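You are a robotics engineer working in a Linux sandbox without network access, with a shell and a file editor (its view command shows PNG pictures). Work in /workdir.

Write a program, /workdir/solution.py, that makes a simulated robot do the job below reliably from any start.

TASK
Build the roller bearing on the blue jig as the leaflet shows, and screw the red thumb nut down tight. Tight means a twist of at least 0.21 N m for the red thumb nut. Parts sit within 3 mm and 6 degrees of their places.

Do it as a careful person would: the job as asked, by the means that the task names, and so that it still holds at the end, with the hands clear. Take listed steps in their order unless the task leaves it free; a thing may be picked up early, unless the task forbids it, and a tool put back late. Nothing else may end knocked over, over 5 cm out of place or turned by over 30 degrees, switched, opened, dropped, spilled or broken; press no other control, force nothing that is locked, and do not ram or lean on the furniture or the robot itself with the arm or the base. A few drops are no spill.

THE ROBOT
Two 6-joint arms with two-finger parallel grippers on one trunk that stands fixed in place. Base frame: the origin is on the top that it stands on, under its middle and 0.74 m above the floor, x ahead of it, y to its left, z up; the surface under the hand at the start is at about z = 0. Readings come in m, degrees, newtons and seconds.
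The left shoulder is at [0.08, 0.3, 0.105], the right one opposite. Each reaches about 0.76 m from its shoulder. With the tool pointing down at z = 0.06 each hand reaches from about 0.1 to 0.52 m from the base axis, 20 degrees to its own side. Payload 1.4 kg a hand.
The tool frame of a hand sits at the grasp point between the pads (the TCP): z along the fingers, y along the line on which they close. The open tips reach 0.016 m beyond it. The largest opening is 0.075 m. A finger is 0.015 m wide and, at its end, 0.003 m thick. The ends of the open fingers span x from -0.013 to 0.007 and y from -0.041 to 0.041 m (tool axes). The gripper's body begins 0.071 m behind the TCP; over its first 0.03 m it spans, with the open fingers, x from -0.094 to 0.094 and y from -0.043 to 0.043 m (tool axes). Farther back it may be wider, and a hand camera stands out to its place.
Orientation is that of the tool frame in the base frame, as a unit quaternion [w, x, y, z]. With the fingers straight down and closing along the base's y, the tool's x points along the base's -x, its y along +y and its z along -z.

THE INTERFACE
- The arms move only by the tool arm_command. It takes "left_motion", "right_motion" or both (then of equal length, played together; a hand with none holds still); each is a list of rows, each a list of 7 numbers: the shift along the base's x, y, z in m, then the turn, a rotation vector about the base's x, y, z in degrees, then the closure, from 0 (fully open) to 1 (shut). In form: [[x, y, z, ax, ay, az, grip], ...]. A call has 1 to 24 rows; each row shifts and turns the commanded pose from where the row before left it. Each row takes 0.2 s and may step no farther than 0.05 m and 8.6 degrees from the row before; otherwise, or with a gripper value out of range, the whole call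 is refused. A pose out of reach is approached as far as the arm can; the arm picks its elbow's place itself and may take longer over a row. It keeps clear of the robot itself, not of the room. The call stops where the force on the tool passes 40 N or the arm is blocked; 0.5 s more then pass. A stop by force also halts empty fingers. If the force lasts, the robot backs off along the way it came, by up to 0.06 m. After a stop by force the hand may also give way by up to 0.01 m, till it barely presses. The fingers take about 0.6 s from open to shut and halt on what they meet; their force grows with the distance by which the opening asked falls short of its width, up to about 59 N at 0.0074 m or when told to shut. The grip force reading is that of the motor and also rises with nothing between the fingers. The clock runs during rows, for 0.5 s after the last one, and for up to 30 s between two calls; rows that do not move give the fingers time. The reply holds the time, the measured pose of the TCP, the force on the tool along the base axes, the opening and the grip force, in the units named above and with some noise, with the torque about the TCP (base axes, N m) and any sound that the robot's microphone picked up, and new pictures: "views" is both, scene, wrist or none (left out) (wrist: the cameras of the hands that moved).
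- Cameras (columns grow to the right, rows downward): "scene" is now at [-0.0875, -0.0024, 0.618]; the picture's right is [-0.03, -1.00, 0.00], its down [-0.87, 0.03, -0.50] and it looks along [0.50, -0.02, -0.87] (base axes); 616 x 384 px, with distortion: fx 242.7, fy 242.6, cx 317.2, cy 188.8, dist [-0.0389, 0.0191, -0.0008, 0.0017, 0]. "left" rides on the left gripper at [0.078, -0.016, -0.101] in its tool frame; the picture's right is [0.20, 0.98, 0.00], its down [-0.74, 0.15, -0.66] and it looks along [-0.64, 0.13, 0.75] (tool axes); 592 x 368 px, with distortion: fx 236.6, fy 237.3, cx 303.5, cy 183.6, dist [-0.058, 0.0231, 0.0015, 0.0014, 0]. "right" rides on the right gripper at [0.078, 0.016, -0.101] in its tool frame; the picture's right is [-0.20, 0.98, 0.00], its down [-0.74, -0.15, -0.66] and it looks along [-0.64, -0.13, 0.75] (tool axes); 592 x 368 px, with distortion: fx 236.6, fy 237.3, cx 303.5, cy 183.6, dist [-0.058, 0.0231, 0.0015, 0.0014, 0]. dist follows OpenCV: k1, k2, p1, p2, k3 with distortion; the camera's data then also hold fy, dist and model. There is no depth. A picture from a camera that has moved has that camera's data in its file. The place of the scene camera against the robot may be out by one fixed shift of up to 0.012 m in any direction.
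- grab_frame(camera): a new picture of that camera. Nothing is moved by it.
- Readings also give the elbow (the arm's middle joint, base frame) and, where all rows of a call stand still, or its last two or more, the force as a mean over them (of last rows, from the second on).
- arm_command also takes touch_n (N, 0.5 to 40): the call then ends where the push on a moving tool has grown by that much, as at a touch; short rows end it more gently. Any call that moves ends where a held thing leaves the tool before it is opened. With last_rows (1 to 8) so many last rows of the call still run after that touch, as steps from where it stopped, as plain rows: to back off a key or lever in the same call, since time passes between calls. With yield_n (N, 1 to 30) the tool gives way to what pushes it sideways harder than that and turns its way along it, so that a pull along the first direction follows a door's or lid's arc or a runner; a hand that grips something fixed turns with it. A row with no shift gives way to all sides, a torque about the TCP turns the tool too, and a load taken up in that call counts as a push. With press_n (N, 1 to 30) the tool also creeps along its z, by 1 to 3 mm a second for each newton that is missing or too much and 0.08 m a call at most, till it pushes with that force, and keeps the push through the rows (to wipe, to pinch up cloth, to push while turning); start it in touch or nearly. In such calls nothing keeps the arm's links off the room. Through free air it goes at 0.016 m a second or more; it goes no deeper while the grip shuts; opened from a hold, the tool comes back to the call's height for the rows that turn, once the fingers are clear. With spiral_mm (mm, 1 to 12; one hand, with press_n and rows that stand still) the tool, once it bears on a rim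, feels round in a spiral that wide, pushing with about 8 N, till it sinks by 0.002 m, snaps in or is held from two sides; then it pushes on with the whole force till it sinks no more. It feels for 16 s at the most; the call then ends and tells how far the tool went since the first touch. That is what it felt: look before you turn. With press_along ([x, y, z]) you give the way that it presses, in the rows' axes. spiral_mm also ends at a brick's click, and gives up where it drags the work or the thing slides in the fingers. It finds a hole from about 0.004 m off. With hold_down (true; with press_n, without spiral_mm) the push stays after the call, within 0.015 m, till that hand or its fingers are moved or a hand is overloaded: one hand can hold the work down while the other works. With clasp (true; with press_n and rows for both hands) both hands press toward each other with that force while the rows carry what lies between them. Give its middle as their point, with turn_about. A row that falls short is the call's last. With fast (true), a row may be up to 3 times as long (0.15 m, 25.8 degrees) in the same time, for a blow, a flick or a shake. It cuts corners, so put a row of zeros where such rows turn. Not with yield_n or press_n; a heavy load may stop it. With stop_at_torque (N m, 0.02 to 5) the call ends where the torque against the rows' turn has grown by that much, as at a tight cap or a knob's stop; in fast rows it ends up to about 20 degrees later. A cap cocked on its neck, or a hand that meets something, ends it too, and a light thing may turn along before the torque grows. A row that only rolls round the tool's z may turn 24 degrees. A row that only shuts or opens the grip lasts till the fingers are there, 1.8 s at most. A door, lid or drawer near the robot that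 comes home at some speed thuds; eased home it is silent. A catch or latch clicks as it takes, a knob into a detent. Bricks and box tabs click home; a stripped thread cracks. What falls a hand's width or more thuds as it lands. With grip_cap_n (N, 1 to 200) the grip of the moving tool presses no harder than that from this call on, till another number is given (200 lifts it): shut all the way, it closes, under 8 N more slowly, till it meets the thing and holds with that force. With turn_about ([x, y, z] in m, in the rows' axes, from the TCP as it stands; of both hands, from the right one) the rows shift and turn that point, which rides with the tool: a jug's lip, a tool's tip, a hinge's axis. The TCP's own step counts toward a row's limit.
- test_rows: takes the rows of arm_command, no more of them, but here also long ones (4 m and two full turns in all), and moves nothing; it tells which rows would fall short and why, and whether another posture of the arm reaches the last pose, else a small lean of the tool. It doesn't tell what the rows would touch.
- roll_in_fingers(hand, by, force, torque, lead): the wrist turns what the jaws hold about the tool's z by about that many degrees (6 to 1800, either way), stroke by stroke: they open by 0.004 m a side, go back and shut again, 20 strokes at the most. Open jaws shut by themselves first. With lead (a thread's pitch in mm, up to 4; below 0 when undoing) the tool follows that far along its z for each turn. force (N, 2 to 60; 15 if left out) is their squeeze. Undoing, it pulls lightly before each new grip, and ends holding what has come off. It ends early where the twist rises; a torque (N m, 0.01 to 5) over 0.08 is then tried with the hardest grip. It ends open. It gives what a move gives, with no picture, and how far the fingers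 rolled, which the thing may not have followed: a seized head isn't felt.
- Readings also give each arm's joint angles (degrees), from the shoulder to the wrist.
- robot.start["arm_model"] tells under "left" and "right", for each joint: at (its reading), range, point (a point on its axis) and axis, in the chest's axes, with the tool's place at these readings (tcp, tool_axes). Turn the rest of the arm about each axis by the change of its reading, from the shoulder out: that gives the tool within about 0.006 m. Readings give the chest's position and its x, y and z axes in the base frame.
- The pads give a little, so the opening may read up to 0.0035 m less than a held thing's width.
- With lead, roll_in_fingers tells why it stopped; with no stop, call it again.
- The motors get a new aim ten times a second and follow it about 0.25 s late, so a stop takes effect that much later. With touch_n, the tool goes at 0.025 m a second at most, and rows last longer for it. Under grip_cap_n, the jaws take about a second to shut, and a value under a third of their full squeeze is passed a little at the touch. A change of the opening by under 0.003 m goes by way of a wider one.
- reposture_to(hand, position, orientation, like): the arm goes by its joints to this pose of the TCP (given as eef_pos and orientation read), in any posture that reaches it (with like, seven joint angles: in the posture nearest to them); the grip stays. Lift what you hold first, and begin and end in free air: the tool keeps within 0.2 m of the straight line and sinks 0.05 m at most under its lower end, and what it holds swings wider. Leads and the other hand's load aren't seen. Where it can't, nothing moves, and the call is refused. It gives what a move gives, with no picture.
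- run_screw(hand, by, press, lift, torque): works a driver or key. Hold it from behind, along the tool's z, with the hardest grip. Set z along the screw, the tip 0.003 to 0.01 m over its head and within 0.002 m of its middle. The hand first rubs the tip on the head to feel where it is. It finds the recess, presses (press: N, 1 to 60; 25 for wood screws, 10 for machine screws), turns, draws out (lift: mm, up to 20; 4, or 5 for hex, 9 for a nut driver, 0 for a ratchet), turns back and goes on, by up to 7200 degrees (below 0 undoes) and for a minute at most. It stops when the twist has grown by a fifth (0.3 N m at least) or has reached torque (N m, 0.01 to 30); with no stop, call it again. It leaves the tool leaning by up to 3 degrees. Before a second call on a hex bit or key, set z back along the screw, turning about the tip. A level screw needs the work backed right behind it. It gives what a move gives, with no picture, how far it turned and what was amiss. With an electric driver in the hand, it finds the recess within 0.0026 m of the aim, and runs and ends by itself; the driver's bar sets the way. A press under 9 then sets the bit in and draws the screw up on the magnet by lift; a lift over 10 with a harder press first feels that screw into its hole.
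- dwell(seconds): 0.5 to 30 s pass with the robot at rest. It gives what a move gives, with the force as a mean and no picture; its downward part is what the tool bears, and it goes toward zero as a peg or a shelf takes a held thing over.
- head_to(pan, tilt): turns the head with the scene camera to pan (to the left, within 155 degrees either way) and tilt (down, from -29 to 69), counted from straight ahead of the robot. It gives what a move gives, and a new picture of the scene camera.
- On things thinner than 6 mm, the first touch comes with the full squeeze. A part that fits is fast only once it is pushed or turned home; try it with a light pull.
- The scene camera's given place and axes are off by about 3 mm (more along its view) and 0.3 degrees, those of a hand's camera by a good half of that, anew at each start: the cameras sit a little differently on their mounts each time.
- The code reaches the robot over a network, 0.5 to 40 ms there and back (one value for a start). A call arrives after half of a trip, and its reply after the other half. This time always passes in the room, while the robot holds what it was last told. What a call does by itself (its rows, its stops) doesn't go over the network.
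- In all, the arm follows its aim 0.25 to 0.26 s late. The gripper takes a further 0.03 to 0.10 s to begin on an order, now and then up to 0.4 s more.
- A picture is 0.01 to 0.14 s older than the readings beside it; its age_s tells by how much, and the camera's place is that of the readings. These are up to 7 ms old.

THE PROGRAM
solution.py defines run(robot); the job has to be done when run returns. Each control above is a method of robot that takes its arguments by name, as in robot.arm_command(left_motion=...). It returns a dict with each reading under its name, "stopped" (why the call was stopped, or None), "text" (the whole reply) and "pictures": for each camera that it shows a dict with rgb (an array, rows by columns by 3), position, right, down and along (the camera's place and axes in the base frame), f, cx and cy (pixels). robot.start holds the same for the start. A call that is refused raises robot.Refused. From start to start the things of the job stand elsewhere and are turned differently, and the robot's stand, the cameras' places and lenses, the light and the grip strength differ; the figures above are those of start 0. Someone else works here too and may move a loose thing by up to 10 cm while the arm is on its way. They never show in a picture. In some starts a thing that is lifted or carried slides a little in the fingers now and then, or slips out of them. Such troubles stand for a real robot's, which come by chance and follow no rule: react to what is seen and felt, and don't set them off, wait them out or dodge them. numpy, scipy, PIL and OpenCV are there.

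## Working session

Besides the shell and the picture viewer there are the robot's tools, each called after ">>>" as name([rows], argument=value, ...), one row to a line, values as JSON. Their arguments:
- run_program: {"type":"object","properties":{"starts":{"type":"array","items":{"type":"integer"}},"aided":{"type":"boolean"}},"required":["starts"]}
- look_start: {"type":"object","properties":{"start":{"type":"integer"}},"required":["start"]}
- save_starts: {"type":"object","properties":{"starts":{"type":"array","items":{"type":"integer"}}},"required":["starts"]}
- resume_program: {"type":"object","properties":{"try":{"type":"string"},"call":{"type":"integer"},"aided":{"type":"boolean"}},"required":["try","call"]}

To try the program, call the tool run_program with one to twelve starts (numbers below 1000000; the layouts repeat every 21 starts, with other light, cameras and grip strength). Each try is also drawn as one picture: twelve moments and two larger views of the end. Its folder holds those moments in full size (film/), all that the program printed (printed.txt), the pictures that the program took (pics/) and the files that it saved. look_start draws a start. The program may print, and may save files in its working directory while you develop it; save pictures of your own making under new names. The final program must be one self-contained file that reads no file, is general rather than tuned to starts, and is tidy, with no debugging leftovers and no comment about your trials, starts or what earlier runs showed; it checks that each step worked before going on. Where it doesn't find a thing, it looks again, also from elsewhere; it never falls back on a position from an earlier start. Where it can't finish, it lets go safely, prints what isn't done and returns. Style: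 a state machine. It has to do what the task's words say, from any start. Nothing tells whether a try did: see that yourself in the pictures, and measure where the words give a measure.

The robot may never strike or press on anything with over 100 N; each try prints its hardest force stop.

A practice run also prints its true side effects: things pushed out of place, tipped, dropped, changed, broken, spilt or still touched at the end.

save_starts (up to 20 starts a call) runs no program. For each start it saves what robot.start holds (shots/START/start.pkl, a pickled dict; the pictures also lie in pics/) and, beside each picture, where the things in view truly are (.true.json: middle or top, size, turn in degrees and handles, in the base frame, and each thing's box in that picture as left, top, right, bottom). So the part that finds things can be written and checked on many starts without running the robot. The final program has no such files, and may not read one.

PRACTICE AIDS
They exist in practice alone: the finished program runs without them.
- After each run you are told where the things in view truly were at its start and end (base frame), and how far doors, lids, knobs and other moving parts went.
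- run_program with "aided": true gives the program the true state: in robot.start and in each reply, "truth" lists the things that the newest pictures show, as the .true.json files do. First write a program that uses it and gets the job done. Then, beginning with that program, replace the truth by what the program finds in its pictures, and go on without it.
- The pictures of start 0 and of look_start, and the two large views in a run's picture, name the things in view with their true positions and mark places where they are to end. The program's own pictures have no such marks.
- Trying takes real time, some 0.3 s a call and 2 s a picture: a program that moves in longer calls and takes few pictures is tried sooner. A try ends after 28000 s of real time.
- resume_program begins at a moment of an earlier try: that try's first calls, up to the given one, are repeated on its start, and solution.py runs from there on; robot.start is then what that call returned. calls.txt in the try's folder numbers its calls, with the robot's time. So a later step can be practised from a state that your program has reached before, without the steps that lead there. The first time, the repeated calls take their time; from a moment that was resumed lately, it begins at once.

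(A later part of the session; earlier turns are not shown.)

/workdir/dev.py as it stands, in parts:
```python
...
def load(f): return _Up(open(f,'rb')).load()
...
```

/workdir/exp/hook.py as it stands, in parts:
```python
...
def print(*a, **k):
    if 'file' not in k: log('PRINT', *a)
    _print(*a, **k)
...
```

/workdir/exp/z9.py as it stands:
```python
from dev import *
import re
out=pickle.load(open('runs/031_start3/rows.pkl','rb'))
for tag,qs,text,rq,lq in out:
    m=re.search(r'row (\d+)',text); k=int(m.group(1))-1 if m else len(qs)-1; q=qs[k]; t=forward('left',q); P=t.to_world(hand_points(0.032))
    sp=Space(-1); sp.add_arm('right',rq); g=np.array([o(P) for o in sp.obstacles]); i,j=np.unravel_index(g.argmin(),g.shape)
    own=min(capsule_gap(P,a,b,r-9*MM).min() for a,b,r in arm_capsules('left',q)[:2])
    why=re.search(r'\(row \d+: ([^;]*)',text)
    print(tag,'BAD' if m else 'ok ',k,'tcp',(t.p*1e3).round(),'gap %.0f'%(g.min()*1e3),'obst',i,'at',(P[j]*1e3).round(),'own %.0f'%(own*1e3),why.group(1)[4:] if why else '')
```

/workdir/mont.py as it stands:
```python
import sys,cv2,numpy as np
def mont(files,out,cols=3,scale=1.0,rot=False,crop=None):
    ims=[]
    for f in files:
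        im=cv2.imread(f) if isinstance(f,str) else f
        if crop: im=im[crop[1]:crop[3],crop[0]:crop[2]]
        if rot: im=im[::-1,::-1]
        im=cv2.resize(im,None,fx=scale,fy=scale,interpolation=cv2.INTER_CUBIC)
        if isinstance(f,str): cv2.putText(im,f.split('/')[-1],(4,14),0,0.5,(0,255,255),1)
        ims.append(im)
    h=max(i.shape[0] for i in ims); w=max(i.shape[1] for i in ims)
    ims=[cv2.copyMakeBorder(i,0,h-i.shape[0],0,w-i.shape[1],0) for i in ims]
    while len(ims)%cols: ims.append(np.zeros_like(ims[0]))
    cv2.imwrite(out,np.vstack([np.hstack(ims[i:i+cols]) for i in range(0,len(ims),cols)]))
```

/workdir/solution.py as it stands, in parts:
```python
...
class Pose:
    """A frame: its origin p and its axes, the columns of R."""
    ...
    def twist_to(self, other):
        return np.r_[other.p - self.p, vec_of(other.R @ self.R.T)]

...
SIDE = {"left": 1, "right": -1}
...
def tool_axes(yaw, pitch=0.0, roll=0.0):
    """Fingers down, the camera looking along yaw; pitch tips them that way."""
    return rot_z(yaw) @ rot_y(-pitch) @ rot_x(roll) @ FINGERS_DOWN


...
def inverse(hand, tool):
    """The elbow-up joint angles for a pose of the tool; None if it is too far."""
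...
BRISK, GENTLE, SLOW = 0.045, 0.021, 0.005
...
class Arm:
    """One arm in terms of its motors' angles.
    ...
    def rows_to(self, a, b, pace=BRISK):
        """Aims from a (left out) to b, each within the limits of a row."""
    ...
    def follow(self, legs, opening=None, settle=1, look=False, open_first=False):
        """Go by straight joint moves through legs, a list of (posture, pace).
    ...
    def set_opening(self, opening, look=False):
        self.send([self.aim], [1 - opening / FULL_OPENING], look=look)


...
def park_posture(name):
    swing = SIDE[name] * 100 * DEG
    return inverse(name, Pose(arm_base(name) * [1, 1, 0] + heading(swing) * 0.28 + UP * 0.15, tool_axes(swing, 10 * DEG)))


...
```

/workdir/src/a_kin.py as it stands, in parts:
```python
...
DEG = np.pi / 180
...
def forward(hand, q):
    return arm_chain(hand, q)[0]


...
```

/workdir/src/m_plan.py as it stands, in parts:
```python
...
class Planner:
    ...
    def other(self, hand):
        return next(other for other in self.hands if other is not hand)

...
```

```bash
cd /workdir && python3 exp/z9.py | cut -c1-220 | head -70; sed -n 282,288p runs/032_start129/calls.txt | cut -c1-700; cat src/a_kin.py | sed -n 1,202p
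```

```text
('other', 0.06, 15, 0, 0.03) BAD 8 tcp [  60. -158.   30.] gap 3 obst 3 at [  65. -225.   96.] own 201 arm would meet the robot's body
('other', 0.06, 15, 0, 0.09) ok  10 tcp [  60. -170.   90.] gap -2 obst 3 at [  65. -237.  156.] own 160 
('other', 0.06, -80, 0, 0.03) BAD 6 tcp [  60. -146.   30.] gap -14 obst 3 at [  44. -244.   96.] own 107 arm would meet the other arm
('other', 0.06, -80, 0, 0.09) ok  2 tcp [  60. -122.   90.] gap 14 obst 3 at [  44. -220.  156.] own 83 
('other', 0.06, -80, 25, 0.03) BAD 0 tcp [  60. -110.   30.] gap -24 obst 1 at [-0.  2. 62.] own 190 arm would meet the robot's body
('other', 0.06, -80, 25, 0.09) BAD 19 tcp [  60. -224.   90.] gap -21 obst 3 at [  48. -248.  122.] own 162 arm would meet the other arm
('other', 0.06, -30, 10, 0.03) BAD 7 tcp [  60. -152.   30.] gap -12 obst 3 at [  97. -250.  111.] own 199 arm would meet the robot's body
('other', 0.06, -30, 10, 0.09) ok  10 tcp [  60. -170.   90.] gap -8 obst 3 at [  75. -255.  167.] own 146 
('other', 0.06, -130, 10, 0.03) BAD 6 tcp [  60. -146.   30.] gap -25 obst 3 at [  58. -251.  111.] own 175 arm would meet the robot's body
('other', 0.06, -130, 10, 0.09) ok  11 tcp [  60. -176.   90.] gap -20 obst 3 at [  58. -281.  171.] own 106 
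('other', 0.06, -175, 0, 0.03) BAD 9 tcp [  60. -164.   30.] gap -3 obst 3 at [  51. -231.   96.] own 190 arm would meet the robot's body
('other', 0.06, -175, 0, 0.09) ok  8 tcp [  60. -158.   90.] gap 9 obst 3 at [  51. -225.  156.] own 158 
('other', 0.1, 15, 0, 0.03) BAD 13 tcp [ 100. -188.   30.] gap -17 obst 3 at [  43. -245.  110.] own 183 arm would meet the robot's body
('other', 0.1, 15, 0, 0.09) ok  9 tcp [ 100. -164.   90.] gap 15 obst 3 at [ 105. -231.  156.] own 163 
('other', 0.1, -80, 0, 0.03) BAD 6 tcp [ 100. -146.   30.] gap -21 obst 3 at [  51. -250.   96.] own 107 arm would meet the robot's body
('other', 0.1, -80, 0, 0.09) ok  1 tcp [ 100. -116.   90.] gap 13 obst 3 at [  51. -220.  156.] own 90 
('other', 0.1, -80, 25, 0.03) BAD 10 tcp [ 100. -170.   30.] gap -10 obst 3 at [  45. -238.  130.] own 218 arm would meet the robot's body
('other', 0.1, -80, 25, 0.09) BAD 19 tcp [ 100. -224.   90.] gap -23 obst 3 at [  74. -251.  134.] own 164 arm would meet the other arm
('other', 0.1, -30, 10, 0.03) BAD 11 tcp [ 100. -176.   30.] gap -12 obst 3 at [  92. -248.  102.] own 177 arm would meet the robot's body
('other', 0.1, -30, 10, 0.09) ok  10 tcp [ 100. -170.   90.] gap 4 obst 3 at [  92. -242.  162.] own 138 
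('other', 0.1, -130, 10, 0.03) BAD 9 tcp [ 100. -164.   30.] gap -25 obst 3 at [  98. -269.  111.] own 170 arm would meet the robot's body
('other', 0.1, -130, 10, 0.09) ok  10 tcp [ 100. -170.   90.] gap -6 obst 3 at [  98. -275.  171.] own 120 
('other', 0.1, -175, 0, 0.03) BAD 8 tcp [ 100. -158.   30.] gap 0 obst 3 at [  65. -227.   96.] own 196 arm would meet the robot's body
('other', 0.1, -175, 0, 0.09) ok  8 tcp [ 100. -158.   90.] gap 6 obst 3 at [  65. -227.  156.] own 162 
('other', 0.14, 15, 0, 0.03) ok  15 tcp [ 140. -200.   30.] gap -38 obst 3 at [  58. -263.  110.] own 162 
('other', 0.14, 15, 0, 0.09) ok  8 tcp [ 140. -158.   90.] gap 18 obst 3 at [  58. -221.  170.] own 162 
('other', 0.14, -80, 0, 0.03) ok  7 tcp [ 140. -152.   30.] gap -18 obst 3 at [  91. -256.   96.] own 90 
('other', 0.14, -80, 25, 0.03) ok  23 tcp [ 140. -248.   30.] gap -53 obst 3 at [  81. -292.  118.] own 185 
('other', 0.14, -80, 25, 0.09) ok  21 tcp [ 140. -236.   90.] gap -10 obst 3 at [  81. -280.  178.] own 144 
('other', 0.14, -30, 10, 0.03) ok  14 tcp [ 140. -194.   30.] gap -5 obst 3 at [  87. -240.   93.] own 145 
('other', 0.14, -30, 10, 0.09) ok  9 tcp [ 140. -164.   90.] gap 24 obst 3 at [ 109. -223.  158.] own 130 
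('other', 0.14, -130, 10, 0.03) ok  14 tcp [ 140. -194.   30.] gap -23 obst 3 at [  88. -256.  111.] own 142 
('other', 0.14, -130, 10, 0.09) ok  9 tcp [ 140. -164.   90.] gap 16 obst 3 at [ 113. -247.  171.] own 129 
('other', 0.14, -175, 0, 0.03) BAD 12 tcp [ 140. -182.   30.] gap -26 obst 3 at [  52. -256.   96.] own 181 arm would meet the robot's body
('other', 0.14, -175, 0, 0.09) ok  8 tcp [ 140. -158.   90.] gap 2 obst 3 at [  52. -232.  156.] own 161 
('trunk', 0, 0) BAD 17 tcp [98.  0. 30.] gap -10 obst 1 at [  2.   0. 110.] own 167 arm would meet the robot's body
('trunk', 0, -90) BAD 21 tcp [74. -0. 30.] gap -10 obst 2 at [52. -3. 36.] own 121 arm would meet the robot's body
('trunk', 0, -150) BAD 12 tcp [128.   0.  30.] gap -1 obst 1 at [14. 10. 96.] own 168 arm would meet the robot's body
('trunk', 45, 0) BAD 22 tcp [48. 48. 30.] gap -21 obst 1 at [-22.   8. 110.] own 132 arm would meet the robot's body
('trunk', 45, -90) BAD 17 tcp [69. 69. 30.] gap -12 obst 1 at [ 3.  2. 96.] own 76 arm would meet the robot's body
('trunk', 45, -150) BAD 12 tcp [91. 91. 30.] gap 12 obst 1 at [26. 15. 96.] own 93 arm would meet the robot's body
('trunk', 45, 60) ok  4 tcp [124. 124.  30.] gap 55 obst 1 at [ 42.  61. 110.] own 29 
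('trunk', 90, 0) BAD 0 tcp [ -0. 200.  30.] gap 73 obst 2 at [-12. 134.  96.] own -14 arm would meet the robot's body
('trunk', 90, -90) BAD 0 tcp [  0. 200.  30.] gap 46 obst 2 at [  0. 106.  96.] own -20 arm would meet the robot's body
('trunk', 90, -150) BAD 0 tcp [ -0. 200.  30.] gap 46 obst 2 at [-48.  96.  96.] own -23 arm would meet the robot's body
('own', 0, 0, 0) BAD 11 tcp [214. 300.  30.] gap 224 obst 2 at [118. 260. 110.] own 4 arm would meet the robot's body
('own', 0, 0, -20) BAD 18 tcp [172. 300.  30.] gap 220 obst 2 at [109. 260. 138.] own -5 arm would meet the robot's body
('own', 0, -90, 0) BAD 20 tcp [160. 300.  30.] gap 164 obst 2 at [ 94. 206.  96.] own -15 arm would meet the robot's body
('own', 0, -90, -20) BAD 21 tcp [154. 300.  30.] gap 130 obst 2 at [ 88. 171. 111.] own -17 arm would meet the robot's body
('own', 0, 90, 0) BAD 19 tcp [166. 300.  30.] gap 178 obst 2 at [126. 204. 110.] own -10 arm would meet the robot's body
('own', 0, 90, -20) BAD 20 tcp [160. 300.  30.] gap 204 obst 2 at [120. 237. 138.] own -12 arm would meet the robot's body
('own', -60, 0, 0) BAD 11 tcp [137. 167.  30.] gap 74 obst 2 at [114.  75.  96.] own 4 arm would meet the robot's body
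('own', -60, 0, -20) BAD 18 tcp [116. 203.  30.] gap 74 obst 2 at [114.  74.  60.] own -5 arm would meet the robot's body
('own', -60, -90, 0) BAD 15 tcp [125. 187.  30.] gap 51 obst 2 at [77. 83. 96.] own 13 arm would meet the robot's body
('own', -60, -90, -20) BAD 15 tcp [125. 187.  30.] gap 35 obst 2 at [62. 75. 60.] own 15 arm would meet the robot's body
('own', -60, 90, 0) BAD 17 tcp [119. 198.  30.] gap 66 obst 2 at [ 56. 115. 110.] own 1 arm would meet the robot's body
('own', -60, 90, -20) BAD 18 tcp [116. 203.  30.] gap 97 obst 2 at [ 82. 137. 138.] own -2 arm would meet the robot's body
282 654.1 s arm_command
283 655.0 s arm_command
284 656.0 s arm_command
285 656.9 s reposture_to
286 657.7 s arm_command
287 658.6 s reposture_to
288 659.4 s arm_command
"""Build the roller bearing on the blue jig and screw the red thumb nut tight.

The head camera finds the parts; the hand cameras measure each of them, the
part in the fingers and the jig from close by.  The job is a state machine
(class Job).  Lengths are in m and angles in radians unless a name says else.
"""
from dataclasses import dataclass
from functools import partial
from itertools import islice, product

import cv2
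import numpy as np
from scipy import ndimage
from scipy.spatial.transform import Rotation

MM = 1e-3
DEG = np.pi / 180
UP = np.array([0.0, 0.0, 1.0])

# --------------------------------------------------------------------------
# Poses and kinematics
# --------------------------------------------------------------------------


def rot_x(a):
    c, s = np.cos(a), np.sin(a)
    return np.array([[1, 0, 0], [0, c, -s], [0, s, c]])


def rot_y(a):
    c, s = np.cos(a), np.sin(a)
    return np.array([[c, 0, s], [0, 1, 0], [-s, 0, c]])


def rot_z(a):
    c, s = np.cos(a), np.sin(a)
    return np.array([[c, -s, 0], [s, c, 0], [0, 0, 1]])


def rot_vec(v):
    return cv2.Rodrigues(np.asarray(v, float))[0]


def vec_of(rot):
    return Rotation.from_matrix(rot).as_rotvec()


def wrap(a, period=2 * np.pi):
    return (a + period / 2) % period - period / 2


def unit(v):
    return v / (np.linalg.norm(v, axis=-1, keepdims=True) + 1e-12)


def heading(a):
    return np.array([np.cos(a), np.sin(a), 0.0])


def flat_distance(a, b):
    return float(np.hypot(a[0] - b[0], a[1] - b[1]))


class Pose:
    """A frame: its origin p and its axes, the columns of R."""

    def __init__(self, p=(0, 0, 0), R=None):
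        self.p = np.array(p, float)
        self.R = np.eye(3) if R is None else R

    def __matmul__(self, other):
        return Pose(self.p + self.R @ other.p, self.R @ other.R)

    def inv(self):
        return Pose(-self.R.T @ self.p, self.R.T)

    def to_world(self, points):
        return points @ self.R.T + self.p

    def to_local(self, points):
        return (points - self.p) @ self.R

    def shifted(self, step):
        return Pose(self.p + step, self.R)

    def nudged(self, twist):
        """Shifted by twist[:3] and turned about its origin by twist[3:]."""
        return Pose(self.p + twist[:3], rot_vec(twist[3:]) @ self.R)

    def twist_to(self, other):
        return np.r_[other.p - self.p, vec_of(other.R @ self.R.T)]

    @property
    def yaw(self):
        return float(np.arctan2(self.R[1, 0], self.R[0, 0]))

    @property
    def tilt(self):
        return float(np.arccos(np.clip(self.R[2, 2], -1, 1)))


FINGERS_DOWN = np.diag([-1.0, 1.0, -1.0])
FLANGE_TO_TOOL = np.array([[0, 0, 1.0], [0, 1, 0], [-1, 0, 0]])
WRIST_TO_TCP = np.array([0.044, 0.0, 0.1663])
SIDE = {"left": 1, "right": -1}
UPPER_ARM, FOREARM, WRIST_LINK = 0.264, np.array([0.245, 0.0, 0.06]), 0.074


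def tool_axes(yaw, pitch=0.0, roll=0.0):
    """Fingers down, the camera looking along yaw; pitch tips them that way."""
    return rot_z(yaw) @ rot_y(-pitch) @ rot_x(roll) @ FINGERS_DOWN


def arm_base(hand):
    return np.array([0.06, 0.3 * SIDE[hand], 0.105])


def arm_chain(hand, q):
    """The tool's pose and the places of shoulder, elbow and both wrist joints."""
    R = rot_z(q[0])
    shoulder = arm_base(hand) + R[:, 0] * 0.02
    R = R @ rot_y(q[1])
    elbow = shoulder + R[:, 2] * UPPER_ARM
    R = R @ rot_y(q[2])
    wrist = elbow + R @ FOREARM
    R = R @ rot_y(q[3])
    swivel = wrist + R[:, 0] * WRIST_LINK
    R = R @ rot_z(q[4]) @ rot_x(q[5]) @ FLANGE_TO_TOOL
    return Pose(swivel + R @ WRIST_TO_TCP, R), (shoulder, elbow, wrist, swivel)


def forward(hand, q):
    return arm_chain(hand, q)[0]


def inverse(hand, tool):
    """The elbow-up joint angles for a pose of the tool; None if it is too far."""
    w = tool.p - tool.R @ WRIST_TO_TCP - arm_base(hand)
    swing = np.arctan2(w[1], w[0])
    m = rot_z(-swing) @ tool.R @ FLANGE_TO_TOOL.T
    dip = np.arctan2(-m[2, 0], m[0, 0])
    r = np.hypot(w[0], w[1]) - 0.02 - WRIST_LINK * np.cos(dip)
    z = w[2] + WRIST_LINK * np.sin(dip)
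    d = np.hypot(r, z)
    c = (UPPER_ARM ** 2 + d * d - FOREARM @ FOREARM) / (2 * UPPER_ARM * d)
    if abs(c) > 1:
        return None
    lean = np.arctan2(r, z) - np.arccos(c)
    rise = np.arctan2(z - UPPER_ARM * np.cos(lean), r - UPPER_ARM * np.sin(lean))
    bend = np.arctan2(FOREARM[2], FOREARM[0]) - rise - lean
    return np.array([swing, lean, bend, dip - lean - bend,
                     np.arcsin(np.clip(m[1, 0], -1, 1)), np.arctan2(-m[1, 2], m[1, 1])])


def joint_twists(hand, q, point):
    """How each joint (a column) shifts a point that rides on the tool, and turns the tool."""
    tool, (shoulder, elbow, wrist, swivel) = arm_chain(hand, q)
    across = heading(q[0] + np.pi / 2)
    axes = np.array([UP, across, across, across, np.cross(unit(swivel - wrist), across), tool.R[:, 2]])
    places = np.array([arm_base(hand), shoulder, elbow, wrist, swivel, swivel])
    return np.vstack([np.cross(axes, point - places).T, axes.T])


NO_LOAD = (0.0, np.zeros(3))


def weight_torques(hand, q, load=NO_LOAD):
    """Roughly what the links and a load (mass, place in the hand) put on each joint, in N m."""
    tool, (shoulder, elbow, wrist, swivel) = arm_chain(hand, q)
    lumps = np.array([(shoulder + elbow) / 2, (elbow + wrist) / 2, (wrist + swivel) / 2,
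                      swivel + tool.R @ [0.01, 0, 0.06], tool.to_world(load[1])])
    carried = np.triu(np.ones((6, 5)), -1)
    carried[5, 3] = 1
    weights = carried * [1.4, 1.0, 0.45, 1.2, load[0]] * 9.81
    twists = joint_twists(hand, q, np.zeros(3))
    return -(weights * (twists[2][:, None] + np.cross(twists[3:].T[:, None], lumps)[..., 2])).sum(1)


def joints_of_reply(hand, reply):
    """The joint angles that agree best with all of an arm's rounded readings."""
    a, s, turn = reply[hand + "_joint angles"], SIDE[hand], reply[hand + "_orientation"]
    q = np.array([-s * a[0], a[1], a[3] - 90, a[4], s * (a[5] - 90), -s * a[6]]) * DEG
    told = Pose(reply[hand + "_eef_pos"], Rotation.from_quat([*turn[1:], turn[0]]).as_matrix())
    tool = forward(hand, q)
    slope = np.vstack([joint_twists(hand, q, tool.p), np.eye(6)])
    miss = np.r_[tool.twist_to(told), np.zeros(6)]
    weight = 1 / np.repeat([0.1 * MM, 0.05 * DEG, 0.035 * DEG, 0.035 * DEG], 3)
    return q + np.linalg.lstsq(slope * weight[:, None], miss * weight, rcond=None)[0]


def reading_of_joints(hand, q):
    s, d = SIDE[hand], q / DEG
    return [float(v) for v in (-s * d[0], d[1], 0, d[2] + 90, d[3], 90 + s * d[4], -s * d[5])]


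JOINT_LOW = np.array([-140, -60, -70, -88, -88, -118]) * DEG
JOINT_HIGH = np.array([140, 110, 85, 88, 88, 118]) * DEG


def joint_room(q):
    """How far the nearest joint is from its end; below zero past it."""
    return -1.0 if q is None else float(np.minimum(q - JOINT_LOW, JOINT_HIGH - q).min())
```

```bash
cd /workdir && cat dev.py; cat exp/r2.py | head -30; ls runs/032_start129/job28*; cat build.py
```

```text
from scipy.optimize import least_squares
import glob,pickle,json,sys,time
exec(''.join(open(f).read() for f in sorted(glob.glob('/workdir/src/*.py'))))
np.set_printoptions(precision=4,suppress=True,linewidth=200)
from mont import mont
def start(i): return pickle.load(open(f'/workdir/shots/{i}/start.pkl','rb'))
def truth(i,cams=('scene','left','right')):
    out={}
    for c in cams:
        for t in json.load(open(f'/workdir/shots/{i}/pics/000_{c}.true.json'))['things']: out[(t['name'],tuple(t['centre']))]=t
    return list(out.values())
def bgr(v): return np.clip(v.rgb[...,::-1]*255,0,255).astype(np.uint8)
def tool_read(r,h):
    q=r[h+'_orientation']; return Pose(r[h+'_eef_pos'],Rotation.from_quat([*q[1:],q[0]]).as_matrix())
def draw(v,edges,centre,half,out=450,label='',flip=True,gain=1.0):
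    uv=v.project(np.array(centre)[None])[0]; s=out/(2*half*v.focal[0]/v.pose.to_local(np.array(centre))[2]); f=-s if flip else s
    M=np.array([[f,0,out/2-f*uv[0]],[0,f,out/2-f*uv[1]]]); b=np.clip(bgr(v)*gain,0,255).astype(np.uint8); im=cv2.warpAffine(b,M,(out,out),flags=cv2.INTER_CUBIC)
    cols=[(0,0,255),(255,0,255),(0,255,255),(255,128,0)]
    for k,e in enumerate(edges):
        if e is None: continue
        pts=e.points if hasattr(e,'points') else e
        if len(pts)==0: continue
        for p in v.project(pts)@M[:,:2].T+M[:,2]: cv2.circle(im,tuple(int(t) for t in (p*8).round()),8,cols[k%4],-1,cv2.LINE_AA,3)
    cv2.putText(im,label,(4,16),0,0.5,(0,255,255),1); return im
class _Up(pickle.Unpickler):
    def persistent_load(self,k): return None if k=='robot' else k[1] if isinstance(k,tuple) else globals()[k]
def load(f): return _Up(open(f,'rb')).load()
def lview(run,n):
    d=load(f'/workdir/runs/{run}/view{n:03d}.pkl'); v=View.__new__(View); v.__dict__.update(d)
    v.raw=cv2.imdecode(d['raw8'],1).astype(np.float32)/255; v.hidden=cv2.imdecode(d['hid8'],0); v.rgb=v.raw*d['gain'].astype(np.float32); v.n=n; v.run=run; v.__dict__.setdefault('fits',[]); return v
def views(run): return sorted(int(f[-7:-4]) for f in glob.glob(f'/workdir/runs/{run}/view*.pkl'))
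def overlay(v,scale=1.0,label=''):
    im=cv2.resize(bgr(v),None,fx=scale,fy=scale,interpolation=cv2.INTER_CUBIC)
    for who,nm,p0,p1,cam,sup in v.fits:
        if nm not in globals(): continue
        e=globals()[nm](p1.to_local(cam.p)).moved(p1)
        for p in (v.project(e.points,cam)+0.5)*scale-0.5:
            if abs(p).max()<1e4: cv2.circle(im,tuple(int(t) for t in (p*8).round()),7,(0,0,255) if sup>0.7 else (255,0,255),-1,cv2.LINE_AA,3)
    im=im[::-1,::-1].copy(); cv2.putText(im,f'{v.n} {v.phase} {label}',(4,16),0,0.5,(0,255,255),1); return im
def plot(series,w=600,h=260,label='',lim=None):
    im=np.full((h,w,3),255,np.uint8); X=np.concatenate([s[0] for s in series]); Y=np.concatenate([s[1] for s in series])
    x0,x1,y0,y1=X.min(),X.max(),*(lim or (Y.min(),Y.max()))
    for k,(x,y) in enumerate(series):
        p=np.c_[10+(np.array(x)-x0)/(x1-x0+1e-9)*(w-20),h-10-(np.array(y)-y0)/(y1-y0+1e-9)*(h-30)].astype(np.int32); c=[(0,0,255),(255,0,0),(0,150,0),(0,150,200),(150,0,150)][k%5]
        cv2.polylines(im,[p],False,c,1,cv2.LINE_AA)
        for t in p: cv2.circle(im,tuple(int(u) for u in t),2,c,-1)
    cv2.putText(im,f'{label} x {x0:.2f}..{x1:.2f} y {y0:.2f}..{y1:.2f}',(4,14),0,0.45,(0,0,0),1); cv2.rectangle(im,(0,0),(w-1,h-1),(0,0,0)); return im
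def close(v,half=0.035,out=400,edges=True,centre=None,label=''):
    P=v.tool@v.held if v.held else None; E=[]
    if edges:
        for who,nm,p0,p1,cam,sup in v.fits:
            if nm in globals() and who!='sight': E.append(globals()[nm](p1.to_local(cam.p)).moved(p1))
    c=centre if centre is not None else (P.to_world(UP*v.kind.height/2) if P else v.tool.to_world(np.array([0,0,0.025])))
    return draw(v,E,c,half,out,f'{v.n} {v.phase} {label}')
def follows(run):
    f=open(f'/workdir/runs/{run}/follow.pkl','rb'); out=[]
    while True:
        try: out.append(pickle.load(f))
        except EOFError: return out
from dev import *
import os
def jobat(run,n):
    ns=[int(f[-7:-4]) for f in glob.glob(f'/workdir/runs/{run}/job*.pkl')]; k=max([x for x in ns if x<=n] or [min(ns)])
    job=load(f'/workdir/runs/{run}/job{k:03d}.pkl')[0]; job.bench.__dict__.setdefault('last_loss',job.bench.jig.p); return job
def rollers(v): return [(np.array(t['centre'])*1e3).round().astype(int).tolist()+[t['tilt']] for t in v.truth or [] if 'roller' in t['name'] and 'jig' not in t['name'] and 'tray' not in t['name'] and not(abs(t['centre'][2]-0.030)<0.002)]
def test(run,ns,clear=False):
    for n in ns:
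        v=lview(run,n); job=jobat(run,n); b=job.bench
        if clear: b.loose=[p for p in b.loose if p.kind not in ROLLERS]
        t=time.process_time(); b.refresh(v,b.jig.p,0.2)
        print(n,v.phase,[(p.kind.name[:4],(p.pose.p*1e3).round().astype(int).tolist(),round(p.merit,2)) for p in b.loose if p.kind in ROLLERS],'| true',rollers(v),'%.1f'%(time.process_time()-t))
    return job
runs/032_start129/job280.pkl
runs/032_start129/job281.pkl
runs/032_start129/job283.pkl
runs/032_start129/job284.pkl
runs/032_start129/job286.pkl
runs/032_start129/job288.pkl
"""python3 build.py [final] [resume=runs/x/jobN.pkl] [state=name] [stop=expr] [extra=file]"""
import sys,glob,re
o=dict(a.split('=',1) if '=' in a else (a,1) for a in sys.argv[1:])
s=''.join(open(f).read() for f in sorted(glob.glob('/workdir/src/*.py')))
if 'final' not in o:
    job=s[s.index("# ---- states"):]; states=[n for n in re.findall(r"    def (\w+)\(self\):",job) if re.search(r"self\.%s\b(?![(.])"%n,s[s.index("class Job"):]) or n=="begin"]; states=[n for n in states if n not in ('entry',)]
    if 'extra' in o: s+=open(o['extra']).read()
    s+=f"\nSTATES={states!r}\nSAVE=('choose','carry','line_up','insert','screw','recover','grasp','set_down','release')\nRESUME={('/workdir/'+o['resume']) if 'resume' in o else None!r}\nRESUME_STATE={o.get('state')!r}\nSTOP={'lambda job,name: '+o['stop'] if 'stop' in o else None}\n"+open('/workdir/exp/hook.py').read()
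    print(states)
compile(s,'solution.py','exec'); open('/workdir/solution.py','w').write(s); print(len(s.splitlines()),'lines')
```

```bash
cd /workdir && cat > exp/q1.py <<'E'
from dev import *
class Stop(Exception): pass
out={}
for n,st in ((281,'grasp'),(283,'set_down'),(181,'grasp'),(185,'grasp')):
    job=load(f'runs/032_start129/job{n}.pkl')[0]
    arm=job.hand.arm
    def send(aims,*a,**k):
        out[n]=(arm.name,[arm.aim]+aims,arm.q,[h.arm.q for h in job.hands],arm.opening); raise Stop
    arm.send=send
    try: getattr(job,st)()
    except Stop: pass
    print(n,arm.name,'q',arm.q/DEG, 'other',job.planner.other(job.hand).arm.q/DEG)
    for a in out[n][1]: print('  ',(a/DEG).round(1),(forward(arm.name,a).p*1e3).round(1))
pickle.dump(out,open('exp/q1.pkl','wb'))
E
python3 exp/q1.py 2>&1 | tail -60
```

```text
281 left q [-82.8752  19.8902   5.2966  26.7183 -16.3029  15.9084] other [-100.1146    2.0105    6.4193   71.6683   -0.5983   -0.2128]
   [-82.9  19.9   5.7  25.8 -16.6  16.6] [  83.2 -172.5   90. ]
   [-82.9  20.7   7.5  23.6 -16.9  16.9] [  82.4 -171.9   76.9]
   [-82.9  21.5   9.3  21.4 -17.2  17.1] [  81.6 -170.8   64. ]
   [-83.3  22.5  11.6  18.  -17.2  17.1] [  77.9 -170.5   48.4]
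   [-83.3  23.7  13.8  14.7 -17.2  17.1] [  77.8 -170.1   32.8]
   [-83.3  24.3  14.8  13.1 -17.2  17.1] [  77.8 -169.9   24.9]
   [-83.3  24.3  14.8  13.1 -17.2  17.1] [  77.8 -169.9   24.9]
   [-83.3  24.3  14.8  13.1 -17.2  17.1] [  77.8 -169.9   24.9]
   [-83.1  23.1  13.9  13.8 -16.6  16.5] [  81.7 -173.4   38.1]
283 left q [-82.9936  23.378   13.4324  14.3249 -16.2949  16.0046] other [-100.1146    2.0105    6.4193   71.6683   -0.5983   -0.2128]
   [-83.1  23.1  13.9  13.8 -16.6  16.5] [  81.7 -173.4   38.1]
   [-83.   21.2  12.5  14.8 -16.4  16. ] [  83.4 -178.6   59.8]
   [-83.   19.7  10.1  18.7 -16.4  16. ] [  83.2 -177.4   78.5]
   [-83.   18.5   7.5  22.5 -16.4  16. ] [  83.1 -176.3   96.4]
   [-83.   17.5   4.6  26.4 -16.4  16. ] [  82.9 -175.2  114.3]
   [-79.4  10.1  14.2  25.5 -18.7  19.1] [ 101.  -134.8  111.9]
   [-75.8   2.6  23.7  24.7 -21.   22.3] [113.9 -93.1 105.4]
   [-72.3  -4.9  33.3  23.9 -23.3  25.4] [121.6 -51.2  94.7]
   [-72.3  -4.9  33.3  23.9 -23.3  25.4] [121.6 -51.2  94.7]
   [-72.3  -4.9  33.3  23.9 -23.3  25.4] [121.6 -51.2  94.7]
   [-72.5  -4.   32.4  24.7 -22.7  24.9] [121.7 -52.3  93.3]
181 right q [ 51.7169 -14.8657  41.7239  75.3794  10.5379  37.8162] other [100.2485   1.8885   5.893   71.6241   0.43    -0.1106]
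   [ 51.5 -16.1  41.2  76.6  10.3  38.1] [  86.2 -176.3   88.1]
   [ 51.7 -15.3  42.2  74.7   9.8  38.5] [  88.2 -175.1   80.9]
   [ 51.7 -15.7  44.9  72.    9.3  38.7] [  87.6 -177.8   69.6]
   [ 51.7 -13.9  47.7  67.9   9.3  38.7] [  87.2 -178.3   52.9]
   [ 51.7 -12.4  50.4  63.7   9.3  38.7] [  87.1 -178.5   37.3]
   [ 52.5 -11.5  51.8  61.5   9.3  38.7] [  85.4 -178.2   29.3]
   [ 52.5 -11.5  51.8  61.5   9.3  38.7] [  85.4 -178.2   29.3]
   [ 52.5 -11.5  51.8  61.5   9.3  38.7] [  85.4 -178.2   29.3]
   [ 52.2 -11.7  51.2  62.    9.9  38.2] [  85.4 -176.8   32.4]
185 right q [ 92.1906 -27.6882  43.6175  73.3777   1.198  -40.7926] other [100.2485   1.8885   5.893   71.6241   0.43    -0.1106]
   [ 92.7 -28.2  44.2  72.9   1.4 -40.9] [  79.1 -180.3   86.4]
   [ 92.7 -27.8  47.9  68.6   2.2 -41.7] [  77.2 -178.9   68.8]
   [ 92.7 -27.   51.2  64.8   2.2 -41.7] [  77.2 -179.1   52.8]
   [ 92.7 -27.   51.2  64.8   2.2 -40.4] [  76.5 -179.8   52.8]
   [ 92.8 -26.1  54.3  60.7   2.2 -39.9] [  75.9 -180.1   37.2]
   [ 92.8 -25.5  55.9  58.5   2.2 -39.9] [  75.9 -180.2   29.2]
   [ 92.8 -25.5  55.9  58.5   2.2 -39.9] [  75.9 -180.2   29.2]
   [ 92.8 -25.5  55.9  58.5   2.2 -39.9] [  75.9 -180.2   29.2]
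   [ 92.6 -25.6  55.4  59.1   1.6 -40.4] [  78.5 -179.4   31.9]
```

```bash
cd /workdir && cat > exp/t_q2.py <<'E'
import pickle
def run(robot):
    D=pickle.load(open('/workdir/exp/q1.pkl','rb'))
    arms={n:Arm(robot,n) for n in SIDE}; R=arms['right']; L=arms['left']
    def test(arm,qs,tag,grip=None):
        P=[forward(arm.name,q) for q in [arm.aim]+qs]
        rows=[[*(a.twist_to(b)/np.repeat([1,DEG],3)).tolist(),arm.grip if grip is None else grip] for a,b in zip(P,P[1:])]
        r=robot.test_rows(**{arm.name+'_motion':rows}); print(tag,r['text'][:500])
    R.follow([(park_posture('right'),BRISK)])
    L.follow([(inverse('left',Pose((0.25,0.0,0.14),tool_axes(-50*DEG,10*DEG))),BRISK),(D[281][1][0]-np.array([0,8,0,0,0,0])*DEG,BRISK)],0.032)
    L.send(L.rows_to(L.aim,D[281][1][0]))
    test(L,D[281][1][1:],'down')
    test(L,D[281][1][1:]+D[283][1][1:],'down+up')
    test(L,D[281][1][1:]+D[283][1][1:],'down+up shut',1.0)
    L.send(D[281][1][1:])
    test(L,D[283][1][1:],'up'); 
    L.set_opening(0.0)
    print(L.opening)
    test(L,D[283][1][1:],'up shut'); 
    test(L,D[281][1][-2::-1],'retrace'); 
    try: L.send(D[283][1][1:])
    except Setback as s: print(s, L.reply['text'][:900])
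E
cat src/*.py exp/t_q2.py > solution.py
```

```text
(no output)
```

>>> run_program(starts=[3])

```text
start 3: the program ran to its end; ended at 15 s after 14 calls; force stops 0; side effects: rb roller is still touched; picture: runs/033_start3/film.png
truly, at the start (base frame, m): bearing roller middle [0.143, 0.238, 0.013], turned -41.0 degrees; bearing roller middle [0.423, -0.119, 0.013], turned 56.0 degrees; bearing roller middle [0.401, -0.163, 0.013], turned -143.0 degrees; bearing roller middle [0.141, 0.152, 0.013], turned 156.0 degrees; bearing roller middle [0.214, 0.091, 0.013], turned 160.0 degrees; bearing roller middle [0.364, -0.035, 0.013], turned 67.0 degrees; bearing roller middle [0.311, 0.199, 0.013], turned -110.0 degrees; bearing roller middle [0.086, -0.18, 0.013], turned -119.0 degrees; bearing roller middle [0.297, -0.288, 0.013], turned -60.0 degrees; bearing roller middle [0.144, -0.034, 0.013], turned -49.0 degrees; bearing roller middle [0.489, -0.243, 0.013], turned -142.0 degrees; bearing roller middle [0.123, -0.164, 0.013], turned -138.0 degrees; ribbed inner ring middle [0.449, 0.027, 0.016], turned 43.0 degrees; brass cage middle [0.238, 0.233, 0.013], turned 2.0 degrees; wide outer ring middle [0.309, 0.375, 0.018], turned -40.0 degrees; clamp disc middle [0.383, 0.23, 0.005], turned 159.0 degrees
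truly, at the end (base frame, m): bearing roller middle [0.143, 0.238, 0.013], turned -41.0 degrees; bearing roller middle [0.423, -0.119, 0.013], turned 56.0 degrees; bearing roller middle [0.401, -0.163, 0.013], turned -143.0 degrees; bearing roller middle [0.141, 0.152, 0.013], turned 156.0 degrees; bearing roller middle [0.364, -0.035, 0.013], turned 67.0 degrees; bearing roller middle [0.297, -0.288, 0.013], turned -60.0 degrees; bearing roller middle [0.144, -0.034, 0.013], turned -49.0 degrees; bearing roller middle [0.489, -0.243, 0.013], turned -142.0 degrees; ribbed inner ring middle [0.449, 0.027, 0.016], turned 43.0 degrees; brass cage middle [0.238, 0.233, 0.013], turned 2.0 degrees; wide outer ring middle [0.309, 0.375, 0.018], turned -40.0 degrees; thin angle ring middle [0.153, 0.398, 0.007], turned 179.0 degrees; clamp disc middle [0.383, 0.23, 0.005], turned 159.0 degrees; red thumb nut middle [0.424, -0.306, 0.008], turned -143.0 degrees; roller rack middle [0.3, -0.15, 0.006], turned -90.0 degrees
down every row is in reach
down+up left hand would fall short: row 9 (row 9: the arm would meet the robot's body; short by 0.018 m and 2.0 degrees; another posture of the arm reaches the last pose)
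down+up shut left hand would fall short: row 9 (row 9: the arm would meet the robot's body; short by 0.018 m and 2.0 degrees; another posture of the arm reaches the last pose)
up left hand would fall short: row 1 (row 1: the arm would meet the robot's body; short by 0.016 m and 2.0 degrees; another posture of the arm reaches the last pose)
0.0134
up shut left hand would fall short: row 1 (row 1: the arm would meet the robot's body; short by 0.021 m and 2.0 degrees; another posture of the arm reaches the last pose)
retrace every row is in reach
the left arm stopped: left hand out of reach, approached as far as the arm can time_s: 14.8
left_eef_pos: [0.0798, -0.1719, 0.0367]
left_orientation: [0.2, 0.743, 0.567, -0.293]
left_ft_force: [0.8, -0.2, 0.0]
left_ft_torque: [0.01, -0.02, 0.01]
left_gripper_width: 0.0134
left_finger_force: 54.2
left_joint angles: [83.4, 23.2, 0.0, 103.9, 14.2, 73.7, -16.2]
left_elbow: [0.0744, 0.1768, 0.3492]
left hand out of reach, approached as far as the arm can: row 1 (row 1: the arm would meet the robot's body; short by 0.02 m and 2.0 degrees)
right_eef_pos: [0.01, -0.5744, 0.1492]
right_orientation: [0.051, 0.765, 0.639, -0.064]
right_ft_force: [-0.2, 0.1, -0.1]
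right_ft_torque: [0.0, -0.05, -0.01]
right_gripper_width: 0.075
right_finger_force: 0.0
right_joint angles: [-100.1, 2.6, 0.0, 95.6, 72.4, 90.3, 0.1]
right_elbow: [0.055, -0.3303, 0.3678]
left joints allow a turn about the tool's z of: [10.0, 0.0]
chest position: [-0.0001, 0.0001, 0.1051]
chest axes: [[1.0, 0.0, 0.0]
```

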